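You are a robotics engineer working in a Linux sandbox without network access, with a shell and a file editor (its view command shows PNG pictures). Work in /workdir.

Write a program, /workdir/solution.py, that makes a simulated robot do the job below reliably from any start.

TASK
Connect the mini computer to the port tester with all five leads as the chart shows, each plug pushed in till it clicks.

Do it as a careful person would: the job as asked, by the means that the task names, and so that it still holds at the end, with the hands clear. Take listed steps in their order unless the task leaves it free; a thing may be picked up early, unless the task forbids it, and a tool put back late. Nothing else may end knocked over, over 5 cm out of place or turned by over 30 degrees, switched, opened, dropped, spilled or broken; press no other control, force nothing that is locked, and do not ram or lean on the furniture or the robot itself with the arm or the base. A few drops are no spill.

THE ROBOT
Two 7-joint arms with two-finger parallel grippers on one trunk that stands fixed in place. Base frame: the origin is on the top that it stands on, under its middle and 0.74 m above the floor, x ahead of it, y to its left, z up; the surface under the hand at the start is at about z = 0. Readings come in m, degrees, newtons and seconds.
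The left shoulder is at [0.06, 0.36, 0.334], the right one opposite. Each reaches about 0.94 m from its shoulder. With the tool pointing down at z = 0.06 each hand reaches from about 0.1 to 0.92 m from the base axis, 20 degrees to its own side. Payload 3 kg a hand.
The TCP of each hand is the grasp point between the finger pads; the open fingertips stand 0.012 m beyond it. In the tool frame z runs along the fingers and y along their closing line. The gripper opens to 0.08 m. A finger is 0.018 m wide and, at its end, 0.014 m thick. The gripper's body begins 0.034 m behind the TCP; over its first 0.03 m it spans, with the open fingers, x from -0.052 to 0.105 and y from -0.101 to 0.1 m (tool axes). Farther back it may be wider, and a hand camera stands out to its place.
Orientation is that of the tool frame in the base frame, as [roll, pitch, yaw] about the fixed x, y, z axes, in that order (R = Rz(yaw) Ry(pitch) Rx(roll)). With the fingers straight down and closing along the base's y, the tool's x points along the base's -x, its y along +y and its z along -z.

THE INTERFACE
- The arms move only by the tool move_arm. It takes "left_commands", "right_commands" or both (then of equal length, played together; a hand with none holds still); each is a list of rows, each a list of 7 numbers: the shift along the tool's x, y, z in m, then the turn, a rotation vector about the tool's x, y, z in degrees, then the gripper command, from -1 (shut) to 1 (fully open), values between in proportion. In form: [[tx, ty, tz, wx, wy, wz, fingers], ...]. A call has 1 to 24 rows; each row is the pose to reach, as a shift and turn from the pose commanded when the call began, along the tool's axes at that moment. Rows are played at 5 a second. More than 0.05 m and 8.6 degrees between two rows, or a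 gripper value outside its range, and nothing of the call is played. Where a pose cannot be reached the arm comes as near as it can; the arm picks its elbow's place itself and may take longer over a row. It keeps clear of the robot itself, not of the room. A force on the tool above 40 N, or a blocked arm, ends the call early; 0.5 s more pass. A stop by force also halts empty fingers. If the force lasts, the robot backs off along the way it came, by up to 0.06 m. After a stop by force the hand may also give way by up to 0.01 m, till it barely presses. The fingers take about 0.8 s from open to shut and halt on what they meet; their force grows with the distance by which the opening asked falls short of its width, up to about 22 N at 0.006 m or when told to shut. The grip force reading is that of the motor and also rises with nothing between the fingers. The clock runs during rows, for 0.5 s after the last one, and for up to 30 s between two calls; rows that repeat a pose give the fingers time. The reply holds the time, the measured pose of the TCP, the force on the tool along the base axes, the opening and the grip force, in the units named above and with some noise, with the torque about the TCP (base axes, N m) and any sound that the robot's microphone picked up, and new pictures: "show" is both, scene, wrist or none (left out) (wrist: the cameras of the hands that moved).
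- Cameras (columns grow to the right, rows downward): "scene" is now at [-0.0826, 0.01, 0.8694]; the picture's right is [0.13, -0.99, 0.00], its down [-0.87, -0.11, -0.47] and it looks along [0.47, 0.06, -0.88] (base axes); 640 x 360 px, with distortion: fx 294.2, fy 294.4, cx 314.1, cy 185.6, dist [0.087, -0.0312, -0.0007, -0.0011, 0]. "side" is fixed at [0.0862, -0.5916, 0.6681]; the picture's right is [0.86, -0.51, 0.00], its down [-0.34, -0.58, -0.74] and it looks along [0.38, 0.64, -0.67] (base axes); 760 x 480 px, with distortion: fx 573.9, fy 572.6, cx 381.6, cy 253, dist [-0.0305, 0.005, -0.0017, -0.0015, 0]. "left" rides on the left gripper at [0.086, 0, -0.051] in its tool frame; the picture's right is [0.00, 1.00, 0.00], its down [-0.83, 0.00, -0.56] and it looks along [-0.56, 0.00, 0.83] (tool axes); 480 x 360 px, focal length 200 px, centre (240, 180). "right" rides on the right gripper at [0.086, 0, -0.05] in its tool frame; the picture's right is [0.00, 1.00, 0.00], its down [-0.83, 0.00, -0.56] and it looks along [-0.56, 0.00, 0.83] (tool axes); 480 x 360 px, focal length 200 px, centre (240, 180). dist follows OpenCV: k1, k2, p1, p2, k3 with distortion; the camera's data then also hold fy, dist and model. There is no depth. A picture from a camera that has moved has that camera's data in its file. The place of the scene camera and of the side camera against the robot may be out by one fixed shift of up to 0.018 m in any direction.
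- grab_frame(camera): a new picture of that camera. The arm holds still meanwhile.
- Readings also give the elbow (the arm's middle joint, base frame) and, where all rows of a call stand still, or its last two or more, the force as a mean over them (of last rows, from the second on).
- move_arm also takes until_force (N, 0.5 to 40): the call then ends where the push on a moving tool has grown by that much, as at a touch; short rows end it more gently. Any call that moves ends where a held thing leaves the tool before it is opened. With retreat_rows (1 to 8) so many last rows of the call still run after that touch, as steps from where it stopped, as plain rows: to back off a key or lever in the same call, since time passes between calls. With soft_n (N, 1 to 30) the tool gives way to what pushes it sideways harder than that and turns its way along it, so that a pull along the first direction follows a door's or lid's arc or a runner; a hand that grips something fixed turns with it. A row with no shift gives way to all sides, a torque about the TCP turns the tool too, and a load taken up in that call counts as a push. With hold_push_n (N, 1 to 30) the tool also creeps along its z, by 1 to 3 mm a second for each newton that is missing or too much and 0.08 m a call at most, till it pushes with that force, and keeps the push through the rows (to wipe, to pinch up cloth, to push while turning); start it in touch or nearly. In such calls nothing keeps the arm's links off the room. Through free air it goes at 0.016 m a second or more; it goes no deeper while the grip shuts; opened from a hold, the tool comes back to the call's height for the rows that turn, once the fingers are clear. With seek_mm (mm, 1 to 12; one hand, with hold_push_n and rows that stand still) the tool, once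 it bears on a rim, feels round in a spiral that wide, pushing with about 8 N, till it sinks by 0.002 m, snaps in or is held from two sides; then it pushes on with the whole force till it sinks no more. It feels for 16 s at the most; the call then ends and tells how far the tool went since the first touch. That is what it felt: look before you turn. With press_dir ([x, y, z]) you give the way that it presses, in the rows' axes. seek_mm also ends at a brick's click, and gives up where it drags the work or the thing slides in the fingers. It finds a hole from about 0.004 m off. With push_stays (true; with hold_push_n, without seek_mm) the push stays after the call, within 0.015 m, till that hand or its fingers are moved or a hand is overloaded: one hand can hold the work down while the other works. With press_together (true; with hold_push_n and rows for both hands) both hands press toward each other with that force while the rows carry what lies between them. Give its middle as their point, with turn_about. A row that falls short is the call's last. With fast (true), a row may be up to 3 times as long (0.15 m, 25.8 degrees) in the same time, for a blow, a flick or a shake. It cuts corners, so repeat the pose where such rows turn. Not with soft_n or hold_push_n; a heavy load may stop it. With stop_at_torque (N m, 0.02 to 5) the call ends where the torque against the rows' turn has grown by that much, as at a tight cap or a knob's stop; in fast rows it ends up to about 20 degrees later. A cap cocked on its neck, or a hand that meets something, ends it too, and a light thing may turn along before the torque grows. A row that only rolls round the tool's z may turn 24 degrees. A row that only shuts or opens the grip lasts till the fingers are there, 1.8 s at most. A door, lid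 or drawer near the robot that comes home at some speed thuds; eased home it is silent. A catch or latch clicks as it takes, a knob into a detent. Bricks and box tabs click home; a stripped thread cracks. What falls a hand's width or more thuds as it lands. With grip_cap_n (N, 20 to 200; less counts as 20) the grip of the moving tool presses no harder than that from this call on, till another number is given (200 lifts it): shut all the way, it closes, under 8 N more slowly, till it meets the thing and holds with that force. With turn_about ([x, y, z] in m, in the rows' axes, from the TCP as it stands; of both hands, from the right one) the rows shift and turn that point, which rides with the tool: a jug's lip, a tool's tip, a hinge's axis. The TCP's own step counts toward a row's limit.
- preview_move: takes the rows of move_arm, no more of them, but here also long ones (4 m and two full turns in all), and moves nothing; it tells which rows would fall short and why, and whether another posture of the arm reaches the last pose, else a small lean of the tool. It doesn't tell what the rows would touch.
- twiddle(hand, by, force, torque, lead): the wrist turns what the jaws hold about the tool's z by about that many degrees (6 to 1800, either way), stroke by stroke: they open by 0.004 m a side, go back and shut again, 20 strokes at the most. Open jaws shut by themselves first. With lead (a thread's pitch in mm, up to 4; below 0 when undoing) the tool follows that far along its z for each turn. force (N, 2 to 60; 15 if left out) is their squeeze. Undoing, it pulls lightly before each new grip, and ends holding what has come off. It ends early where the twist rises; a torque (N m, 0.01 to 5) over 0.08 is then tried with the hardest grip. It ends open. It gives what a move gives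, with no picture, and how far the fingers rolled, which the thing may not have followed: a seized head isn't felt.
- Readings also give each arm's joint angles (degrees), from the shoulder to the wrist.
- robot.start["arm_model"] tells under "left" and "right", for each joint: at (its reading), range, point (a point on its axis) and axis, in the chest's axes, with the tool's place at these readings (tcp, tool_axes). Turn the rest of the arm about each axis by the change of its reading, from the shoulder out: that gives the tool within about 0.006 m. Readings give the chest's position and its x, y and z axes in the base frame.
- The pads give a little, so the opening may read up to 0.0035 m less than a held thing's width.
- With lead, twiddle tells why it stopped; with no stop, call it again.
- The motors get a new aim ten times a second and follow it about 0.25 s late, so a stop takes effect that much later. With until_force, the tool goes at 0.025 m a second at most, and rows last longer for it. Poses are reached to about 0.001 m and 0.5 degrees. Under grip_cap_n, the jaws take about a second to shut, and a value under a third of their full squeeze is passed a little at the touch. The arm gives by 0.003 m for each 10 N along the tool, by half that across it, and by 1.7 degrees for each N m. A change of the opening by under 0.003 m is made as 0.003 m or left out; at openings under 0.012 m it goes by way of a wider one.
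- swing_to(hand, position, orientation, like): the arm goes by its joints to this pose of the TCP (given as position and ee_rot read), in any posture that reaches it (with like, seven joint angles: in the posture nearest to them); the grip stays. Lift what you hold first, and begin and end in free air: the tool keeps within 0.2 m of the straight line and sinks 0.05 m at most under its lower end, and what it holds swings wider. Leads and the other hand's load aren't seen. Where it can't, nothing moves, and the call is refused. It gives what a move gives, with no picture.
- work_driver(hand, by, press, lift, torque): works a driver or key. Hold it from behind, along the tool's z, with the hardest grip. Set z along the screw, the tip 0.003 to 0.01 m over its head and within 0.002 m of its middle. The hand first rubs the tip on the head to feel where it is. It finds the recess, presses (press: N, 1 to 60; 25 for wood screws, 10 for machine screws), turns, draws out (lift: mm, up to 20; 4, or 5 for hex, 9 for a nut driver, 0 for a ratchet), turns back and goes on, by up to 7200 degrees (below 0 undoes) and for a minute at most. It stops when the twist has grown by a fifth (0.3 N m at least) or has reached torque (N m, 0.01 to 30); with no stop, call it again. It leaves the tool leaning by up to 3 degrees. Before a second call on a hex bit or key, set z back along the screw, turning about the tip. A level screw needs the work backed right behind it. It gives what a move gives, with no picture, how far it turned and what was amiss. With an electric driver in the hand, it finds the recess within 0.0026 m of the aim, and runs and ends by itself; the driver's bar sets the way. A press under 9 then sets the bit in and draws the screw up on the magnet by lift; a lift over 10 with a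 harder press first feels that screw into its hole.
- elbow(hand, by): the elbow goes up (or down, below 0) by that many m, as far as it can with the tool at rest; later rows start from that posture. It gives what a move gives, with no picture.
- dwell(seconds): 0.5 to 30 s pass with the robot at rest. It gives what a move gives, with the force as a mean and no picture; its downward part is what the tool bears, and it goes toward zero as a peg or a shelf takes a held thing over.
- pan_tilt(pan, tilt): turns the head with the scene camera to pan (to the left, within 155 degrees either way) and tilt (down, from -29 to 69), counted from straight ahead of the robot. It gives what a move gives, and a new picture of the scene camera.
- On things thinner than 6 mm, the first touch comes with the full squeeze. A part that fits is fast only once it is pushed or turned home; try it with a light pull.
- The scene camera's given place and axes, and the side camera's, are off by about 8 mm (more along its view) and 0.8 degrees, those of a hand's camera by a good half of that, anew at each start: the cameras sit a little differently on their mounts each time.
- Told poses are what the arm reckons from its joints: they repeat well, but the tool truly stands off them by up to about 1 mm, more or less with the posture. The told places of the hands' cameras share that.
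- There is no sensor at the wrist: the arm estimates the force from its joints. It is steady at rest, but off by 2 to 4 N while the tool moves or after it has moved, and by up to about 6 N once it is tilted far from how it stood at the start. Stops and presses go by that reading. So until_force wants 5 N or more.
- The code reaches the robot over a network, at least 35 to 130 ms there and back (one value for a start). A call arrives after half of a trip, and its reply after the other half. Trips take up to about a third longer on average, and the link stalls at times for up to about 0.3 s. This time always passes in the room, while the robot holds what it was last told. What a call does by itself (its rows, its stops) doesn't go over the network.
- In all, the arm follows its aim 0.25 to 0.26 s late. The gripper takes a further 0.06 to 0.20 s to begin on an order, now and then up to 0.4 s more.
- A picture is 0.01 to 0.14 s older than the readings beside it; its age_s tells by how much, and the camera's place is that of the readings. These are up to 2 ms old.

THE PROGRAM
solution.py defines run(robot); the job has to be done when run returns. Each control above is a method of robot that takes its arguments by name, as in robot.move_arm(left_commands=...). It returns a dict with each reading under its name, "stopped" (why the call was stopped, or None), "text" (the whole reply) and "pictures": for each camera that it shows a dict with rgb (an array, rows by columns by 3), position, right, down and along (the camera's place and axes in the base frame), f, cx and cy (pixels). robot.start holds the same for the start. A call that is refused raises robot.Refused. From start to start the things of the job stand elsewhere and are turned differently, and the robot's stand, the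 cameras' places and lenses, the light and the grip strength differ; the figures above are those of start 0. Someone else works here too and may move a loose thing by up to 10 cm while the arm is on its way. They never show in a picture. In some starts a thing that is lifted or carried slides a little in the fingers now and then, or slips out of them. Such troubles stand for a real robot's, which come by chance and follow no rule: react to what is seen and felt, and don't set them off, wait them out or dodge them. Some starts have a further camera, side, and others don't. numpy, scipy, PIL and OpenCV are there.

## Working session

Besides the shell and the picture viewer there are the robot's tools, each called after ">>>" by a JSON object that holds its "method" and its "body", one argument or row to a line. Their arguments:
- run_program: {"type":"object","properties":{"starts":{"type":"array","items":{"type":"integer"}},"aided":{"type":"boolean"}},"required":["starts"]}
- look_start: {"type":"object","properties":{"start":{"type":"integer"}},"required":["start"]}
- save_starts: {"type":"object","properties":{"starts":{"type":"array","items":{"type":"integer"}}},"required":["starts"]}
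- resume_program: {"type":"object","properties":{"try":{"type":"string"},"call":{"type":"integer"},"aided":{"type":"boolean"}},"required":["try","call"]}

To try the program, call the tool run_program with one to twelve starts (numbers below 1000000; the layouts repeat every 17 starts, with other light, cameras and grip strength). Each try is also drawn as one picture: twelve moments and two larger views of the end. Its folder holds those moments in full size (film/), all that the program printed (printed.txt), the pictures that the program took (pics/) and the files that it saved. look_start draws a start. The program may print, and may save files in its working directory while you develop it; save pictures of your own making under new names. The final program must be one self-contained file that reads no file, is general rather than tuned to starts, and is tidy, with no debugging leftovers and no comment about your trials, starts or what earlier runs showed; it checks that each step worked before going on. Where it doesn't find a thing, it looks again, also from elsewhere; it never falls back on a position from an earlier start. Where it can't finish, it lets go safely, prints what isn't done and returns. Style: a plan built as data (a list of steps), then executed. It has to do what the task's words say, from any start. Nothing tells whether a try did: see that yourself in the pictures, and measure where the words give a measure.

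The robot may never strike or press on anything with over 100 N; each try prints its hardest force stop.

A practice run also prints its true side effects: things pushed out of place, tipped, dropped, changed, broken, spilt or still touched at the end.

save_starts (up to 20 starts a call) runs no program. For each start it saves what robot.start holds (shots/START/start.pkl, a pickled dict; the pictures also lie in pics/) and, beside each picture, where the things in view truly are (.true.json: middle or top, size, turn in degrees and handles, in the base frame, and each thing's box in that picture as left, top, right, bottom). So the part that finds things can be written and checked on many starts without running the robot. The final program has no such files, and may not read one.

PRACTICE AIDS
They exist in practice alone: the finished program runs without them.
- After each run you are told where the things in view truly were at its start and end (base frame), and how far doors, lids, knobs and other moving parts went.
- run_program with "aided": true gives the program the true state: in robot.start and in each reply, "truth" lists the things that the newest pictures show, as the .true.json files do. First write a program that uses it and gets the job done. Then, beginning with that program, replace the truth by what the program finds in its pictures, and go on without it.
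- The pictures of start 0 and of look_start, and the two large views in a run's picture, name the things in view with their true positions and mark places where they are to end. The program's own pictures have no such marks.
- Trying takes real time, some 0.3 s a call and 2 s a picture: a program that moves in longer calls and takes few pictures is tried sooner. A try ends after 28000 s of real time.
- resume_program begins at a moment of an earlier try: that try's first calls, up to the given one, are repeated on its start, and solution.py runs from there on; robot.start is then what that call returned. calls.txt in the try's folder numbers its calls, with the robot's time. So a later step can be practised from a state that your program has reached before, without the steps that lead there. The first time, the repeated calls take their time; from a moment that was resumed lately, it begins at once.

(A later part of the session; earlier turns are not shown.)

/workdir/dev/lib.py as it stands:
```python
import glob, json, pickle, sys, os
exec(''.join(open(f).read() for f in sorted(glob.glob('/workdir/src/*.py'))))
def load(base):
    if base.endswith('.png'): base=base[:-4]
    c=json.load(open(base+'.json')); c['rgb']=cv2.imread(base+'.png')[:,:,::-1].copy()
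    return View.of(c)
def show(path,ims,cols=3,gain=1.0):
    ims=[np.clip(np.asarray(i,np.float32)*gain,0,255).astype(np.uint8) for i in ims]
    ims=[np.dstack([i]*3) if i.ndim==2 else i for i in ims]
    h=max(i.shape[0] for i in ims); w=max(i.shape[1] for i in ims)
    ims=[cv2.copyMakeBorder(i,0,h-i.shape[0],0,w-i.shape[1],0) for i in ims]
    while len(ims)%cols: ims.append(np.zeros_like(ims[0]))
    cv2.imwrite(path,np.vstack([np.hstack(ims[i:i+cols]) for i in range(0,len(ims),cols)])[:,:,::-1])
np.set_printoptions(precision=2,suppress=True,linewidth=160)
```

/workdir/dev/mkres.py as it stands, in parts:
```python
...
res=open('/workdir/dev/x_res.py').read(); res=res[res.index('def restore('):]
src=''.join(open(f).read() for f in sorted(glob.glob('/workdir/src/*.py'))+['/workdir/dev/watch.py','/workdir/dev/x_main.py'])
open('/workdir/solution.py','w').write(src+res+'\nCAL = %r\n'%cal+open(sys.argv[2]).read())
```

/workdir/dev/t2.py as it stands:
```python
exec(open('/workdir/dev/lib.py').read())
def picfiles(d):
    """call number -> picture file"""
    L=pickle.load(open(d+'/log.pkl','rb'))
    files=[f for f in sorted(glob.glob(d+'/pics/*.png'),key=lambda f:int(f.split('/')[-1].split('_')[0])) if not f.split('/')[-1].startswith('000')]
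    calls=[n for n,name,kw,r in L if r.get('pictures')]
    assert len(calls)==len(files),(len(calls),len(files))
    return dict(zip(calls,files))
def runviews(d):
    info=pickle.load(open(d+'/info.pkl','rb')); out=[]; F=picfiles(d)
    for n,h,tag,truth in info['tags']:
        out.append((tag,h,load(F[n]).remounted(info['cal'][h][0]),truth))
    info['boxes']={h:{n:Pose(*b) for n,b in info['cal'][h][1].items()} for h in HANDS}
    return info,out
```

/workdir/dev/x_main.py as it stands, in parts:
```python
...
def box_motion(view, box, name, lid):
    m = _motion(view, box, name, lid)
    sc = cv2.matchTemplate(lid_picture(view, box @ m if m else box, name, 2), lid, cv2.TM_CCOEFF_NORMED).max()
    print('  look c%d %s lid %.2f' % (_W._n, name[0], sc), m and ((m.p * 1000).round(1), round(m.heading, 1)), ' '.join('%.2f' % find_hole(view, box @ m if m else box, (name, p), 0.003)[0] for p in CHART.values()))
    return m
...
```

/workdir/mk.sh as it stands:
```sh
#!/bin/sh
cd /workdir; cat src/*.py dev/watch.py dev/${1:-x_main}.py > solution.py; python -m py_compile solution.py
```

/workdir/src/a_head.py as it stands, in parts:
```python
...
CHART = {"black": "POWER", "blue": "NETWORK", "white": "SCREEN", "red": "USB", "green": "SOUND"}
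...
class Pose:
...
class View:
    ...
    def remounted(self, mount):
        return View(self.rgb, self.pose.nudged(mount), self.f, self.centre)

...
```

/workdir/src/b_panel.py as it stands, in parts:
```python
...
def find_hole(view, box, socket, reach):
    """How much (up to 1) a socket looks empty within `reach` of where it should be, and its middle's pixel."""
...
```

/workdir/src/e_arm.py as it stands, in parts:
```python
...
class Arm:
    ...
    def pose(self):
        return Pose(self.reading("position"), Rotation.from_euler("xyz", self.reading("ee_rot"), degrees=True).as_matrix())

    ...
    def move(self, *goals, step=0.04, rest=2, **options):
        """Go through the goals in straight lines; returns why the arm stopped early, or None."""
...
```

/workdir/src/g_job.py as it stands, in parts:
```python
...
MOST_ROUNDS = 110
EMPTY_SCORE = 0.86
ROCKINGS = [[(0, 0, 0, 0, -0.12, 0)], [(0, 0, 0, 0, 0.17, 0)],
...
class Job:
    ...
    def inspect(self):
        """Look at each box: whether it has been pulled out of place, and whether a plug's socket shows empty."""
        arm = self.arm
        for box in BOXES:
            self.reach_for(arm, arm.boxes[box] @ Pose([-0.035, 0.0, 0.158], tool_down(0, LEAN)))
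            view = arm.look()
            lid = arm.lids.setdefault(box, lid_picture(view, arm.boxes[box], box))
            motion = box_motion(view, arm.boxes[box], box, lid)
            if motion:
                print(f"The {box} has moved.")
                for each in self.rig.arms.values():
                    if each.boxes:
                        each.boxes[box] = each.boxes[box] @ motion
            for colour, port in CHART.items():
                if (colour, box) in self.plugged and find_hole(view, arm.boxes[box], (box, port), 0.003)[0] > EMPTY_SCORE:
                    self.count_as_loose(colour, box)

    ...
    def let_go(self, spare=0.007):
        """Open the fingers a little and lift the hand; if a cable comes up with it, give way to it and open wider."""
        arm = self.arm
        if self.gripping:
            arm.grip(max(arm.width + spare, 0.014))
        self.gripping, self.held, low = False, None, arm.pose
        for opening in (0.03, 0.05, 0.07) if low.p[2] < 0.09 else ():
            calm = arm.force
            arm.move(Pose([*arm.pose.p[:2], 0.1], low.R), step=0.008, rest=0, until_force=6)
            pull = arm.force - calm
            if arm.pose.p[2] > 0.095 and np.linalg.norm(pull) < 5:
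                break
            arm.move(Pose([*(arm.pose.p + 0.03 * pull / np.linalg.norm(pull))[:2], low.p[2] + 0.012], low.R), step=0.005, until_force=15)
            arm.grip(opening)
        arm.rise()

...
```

View /workdir/runs/014_start69/film.png

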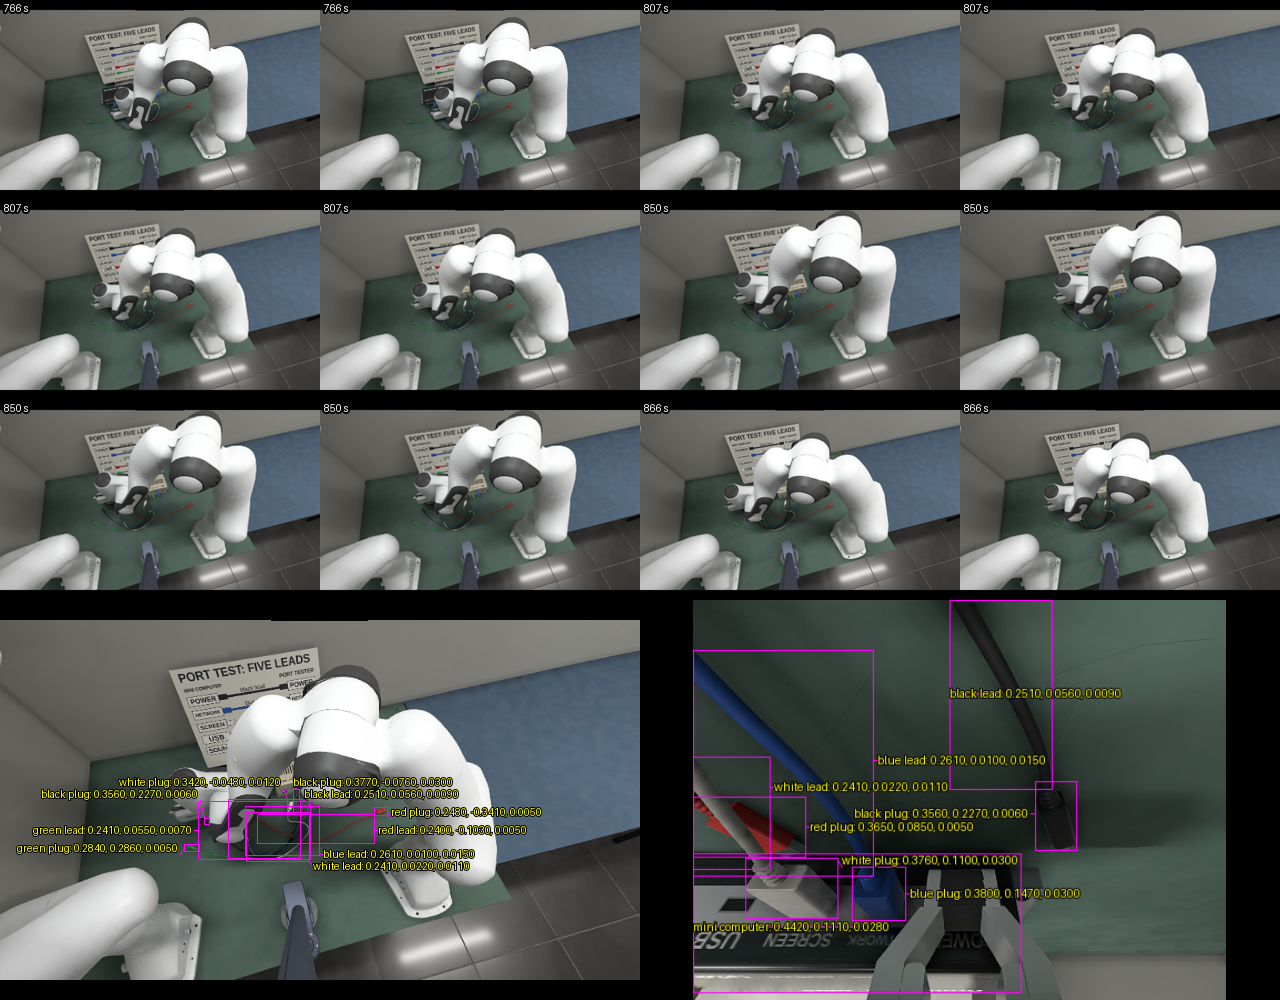

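```bash
cd /workdir && python - <<'E'
import pickle,numpy as np
L=pickle.load(open('runs/014_start69/log.pkl','rb'))
print([k for k in L[10][3]])
for n,name,kw,r in L:
    t=r.get('truth')
    if t and (n in (1,2,3,5,8,11,13,17,18,19,20,21,22,28,29,34,36,41,42,43,44,48,50)):
        print(n,[(x['name'][:9],[round(v*1000,1) for v in x.get('middle',x.get('top'))],x.get('turned',x.get('turn'))) for x in t if ('red plug' in x['name'] and x['middle'][1]>0) or 'computer' in x['name'] or 'blue plug' in x['name'] and x['middle'][1]>0])
print(L[10][3]['truth'][0])
E
cat dev/pv.py
```

```text
['stopped', 'taken', 'truth', 'pictures']
import sys
exec(open('/workdir/dev/t2.py').read())
F=picfiles(sys.argv[1]); ns=[min(k for k in F if k>=int(a)) for a in sys.argv[2:]]; print(ns)
show('/workdir/v/a.png',[load(F[n]).rgb*1.2 for n in ns],3)Traceback (most recent call last):
  File "<stdin>", line 7, in <module>
KeyError: 'middle'
```

```bash
cd /workdir && python - <<'E'
import pickle,numpy as np
L=pickle.load(open('runs/014_start69/log.pkl','rb'))
print(L[10][3]['truth'][1])
E
cat dev/tr.py; python dev/pv.py runs/014_start69 11 13 34 36 48 50
```

```text
{'name': 'black plug', 'centre': [0.373, 0.183, 0.03], 'size': [0.011, 0.011, 0.04], 'yaw': -90.0, 'tilt': 91, 'foot_top_z': [0.024, 0.036]}
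# track true plug places over a run, sounds and hard stops
import sys,pickle,numpy as np
d=sys.argv[1]; L=pickle.load(open(d+'/log.pkl','rb')); col=sys.argv[2] if len(sys.argv)>2 else None
last=None
for n,name,kw,r in L:
    if r.get('heard') and not col: print(n,name,'heard',r['heard'],{k:v for k,v in kw.items() if k in('seek_mm','until_force','hold_push_n')})
    s=r.get('stopped') or ''
    if s and 'as was asked' not in s and 'sank' not in s: print(n,name,{k:v for k,v in kw.items() if k in('seek_mm','until_force','hold_push_n')},s[:130])
    if col and name=='grab_frame':
        now=[(t['centre'],t['yaw'],t['tilt']) for t in r.get('truth',[]) if t['name']==col+' plug']
        if len(now)==2 and now!=last: print(n,now); last=now
[11, 13, 34, 36, 48, 50]
```

View /workdir/v/a.png

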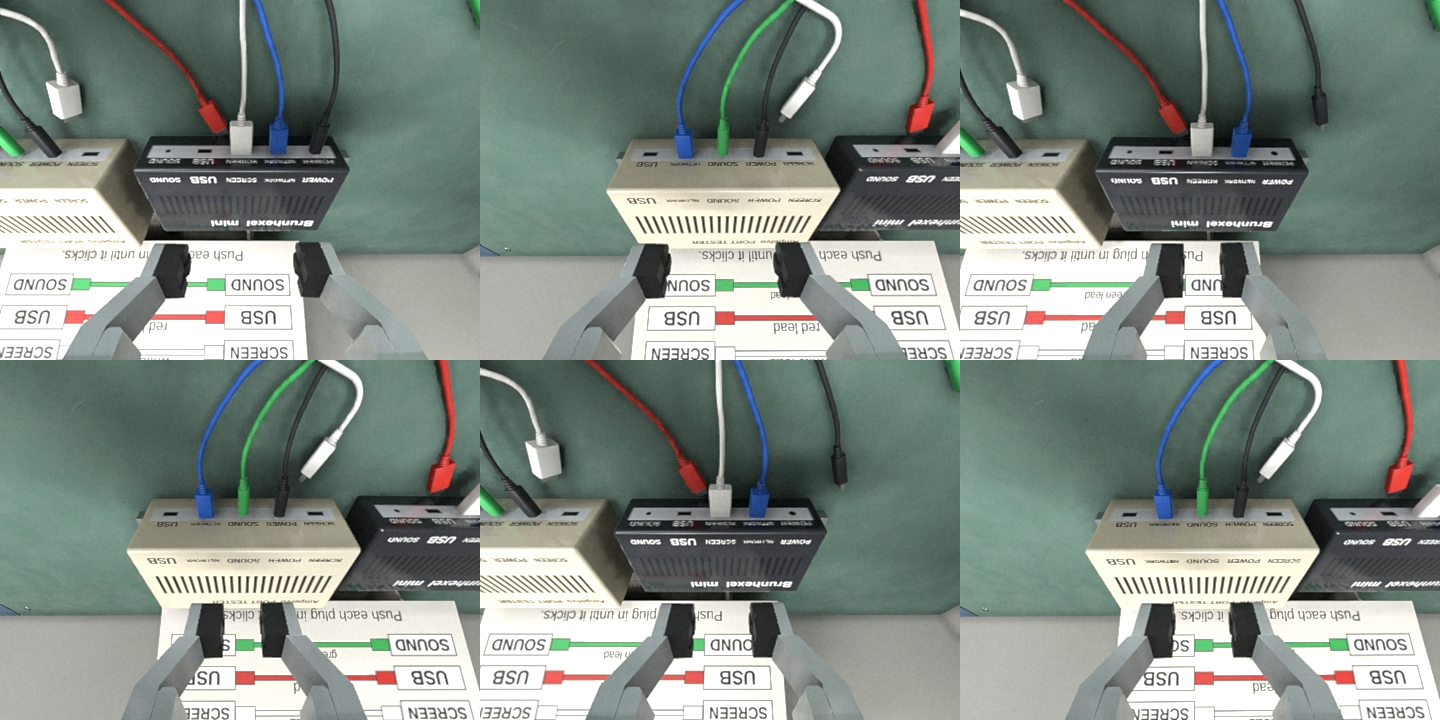

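```bash
cd /workdir && cat dev/t2.py; python - <<'E'
import pickle,numpy as np,sys
exec(open('/workdir/dev/t2.py').read())
d='runs/014_start69'
L=pickle.load(open(d+'/log.pkl','rb'))
cal=pickle.load(open('runs/012_start69/info.pkl','rb'))['cal']['right']
print({n:(p.round(4),Pose(p,R).heading) for n,(p,R) in cal[1].items()})
F=picfiles(d)
boxes={n:Pose(p,R) for n,(p,R) in cal[1].items()}
for n,name,kw,r in L:
    if name=='grab_frame':
        print(n,[(x['name'],x['centre'],x['yaw']) for x in r['truth'] if 'computer' in x['name'] or 'tester' in x['name']])
        v=load(F[n]).remounted(cal[0]); b='computer' if n in (11,34,48) else 'tester'
        for reach in (0.003,0.005,0.007):
            print('   ',reach,' '.join('%.2f'%find_hole(v,boxes[b],(b,p),reach)[0] for p in CHART.values()))
E
```

```text
exec(open('/workdir/dev/lib.py').read())
def picfiles(d):
    """call number -> picture file"""
    L=pickle.load(open(d+'/log.pkl','rb'))
    files=[f for f in sorted(glob.glob(d+'/pics/*.png'),key=lambda f:int(f.split('/')[-1].split('_')[0])) if not f.split('/')[-1].startswith('000')]
    calls=[n for n,name,kw,r in L if r.get('pictures')]
    assert len(calls)==len(files),(len(calls),len(files))
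    return dict(zip(calls,files))
def runviews(d):
    info=pickle.load(open(d+'/info.pkl','rb')); out=[]; F=picfiles(d)
    for n,h,tag,truth in info['tags']:
        out.append((tag,h,load(F[n]).remounted(info['cal'][h][0]),truth))
    info['boxes']={h:{n:Pose(*b) for n,b in info['cal'][h][1].items()} for h in HANDS}
    return info,out
{'computer': (array([ 0.39,  0.11, -0.  ]), np.float64(0.10594324238706807)), 'tester': (array([ 0.39, -0.11, -0.  ]), np.float64(0.1372536075880033))}
11 [('mini computer', [0.439, 0.11, 0.028], -90.0)]
    0.003 0.50 0.65 0.00 0.00 0.00
    0.005 0.50 0.65 0.00 0.98 0.93
    0.007 0.50 0.65 0.00 0.98 0.93
13 [('port tester', [0.442, -0.112, 0.039], -90.0)]
    0.003 0.52 0.00 0.98 0.98 0.00
    0.005 0.52 0.00 0.98 0.98 0.43
    0.007 0.52 0.00 0.98 0.98 0.43
34 [('mini computer', [0.44, 0.111, 0.028], -91.0)]
    0.003 0.97 0.65 0.00 0.98 0.91
    0.005 0.97 0.65 0.00 0.98 0.91
    0.007 0.97 0.65 0.00 0.98 0.91
36 [('port tester', [0.442, -0.112, 0.039], -90.0)]
    0.003 0.52 0.00 0.98 0.98 0.00
    0.005 0.52 0.00 0.98 0.98 0.45
    0.007 0.52 0.00 0.98 0.98 0.45
48 [('mini computer', [0.442, 0.111, 0.028], -90.0)]
    0.003 0.97 0.00 0.00 0.98 0.94
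    0.005 0.97 0.62 0.00 0.98 0.94
    0.007 0.97 0.62 0.00 0.98 0.94
50 [('port tester', [0.442, -0.112, 0.039], -90.0)]
    0.003 0.51 0.00 0.98 0.98 0.00
    0.005 0.51 0.00 0.98 0.98 0.40
    0.007 0.51 0.54 0.98 0.98 0.40
```

```bash
cd /workdir && python - <<'E'
s=open('src/g_job.py').read()
s=s.replace("EMPTY_SCORE = 0.86","EMPTY_SCORE = 0.84").replace("(box, port), 0.003)[0] > EMPTY_SCORE","(box, port), 0.006)[0] > EMPTY_SCORE")
s=s.replace("""            pull = arm.force - calm
            if arm.pose.p[2] > 0.095 and np.linalg.norm(pull) < 5:
                break
            arm.move(Pose([*(arm.pose.p + 0.03 * pull / np.linalg.norm(pull))[:2], low.p[2] + 0.012], low.R), step=0.005, until_force=15)
""","""            if arm.pose.p[2] > 0.095 and np.linalg.norm(arm.force - calm) < 5:
                break
            slack = arm.pose.p + 0.03 * arm.force / np.linalg.norm(arm.force)
            arm.move(Pose([*slack[:2], low.p[2] + 0.012], low.R), step=0.005, until_force=15)
""")
open('src/g_job.py','w').write(s)
s=open('dev/x_main.py').read()
s=s.replace("(name, p), 0.003)","(name, p), 0.006)")
open('dev/x_main.py','w').write(s)
E
python dev/dry.py 2>&1 | tail -3; ./mk.sh; python -c "
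used=[0,1,5,7,8,9,10,14,15,17,19,20,23,24,25,29,31,34,36,41,42,48,51,53,54,55,57,58,59,62,63,64,65,67,69,73,77,83]
from collections import Counter
print(sorted(Counter(u%17 for u in used).items()))
print([(85+l,l) for l in range(17)])"
```

```text
21 None ok 0
21 sweep ok 10
21 tow ok 23
[(0, 4), (1, 2), (2, 3), (3, 2), (4, 1), (5, 2), (6, 2), (7, 4), (8, 4), (9, 2), (10, 1), (11, 1), (12, 2), (13, 1), (14, 4), (15, 2), (16, 1)]
[(85, 0), (86, 1), (87, 2), (88, 3), (89, 4), (90, 5), (91, 6), (92, 7), (93, 8), (94, 9), (95, 10), (96, 11), (97, 12), (98, 13), (99, 14), (100, 15), (101, 16)]
```

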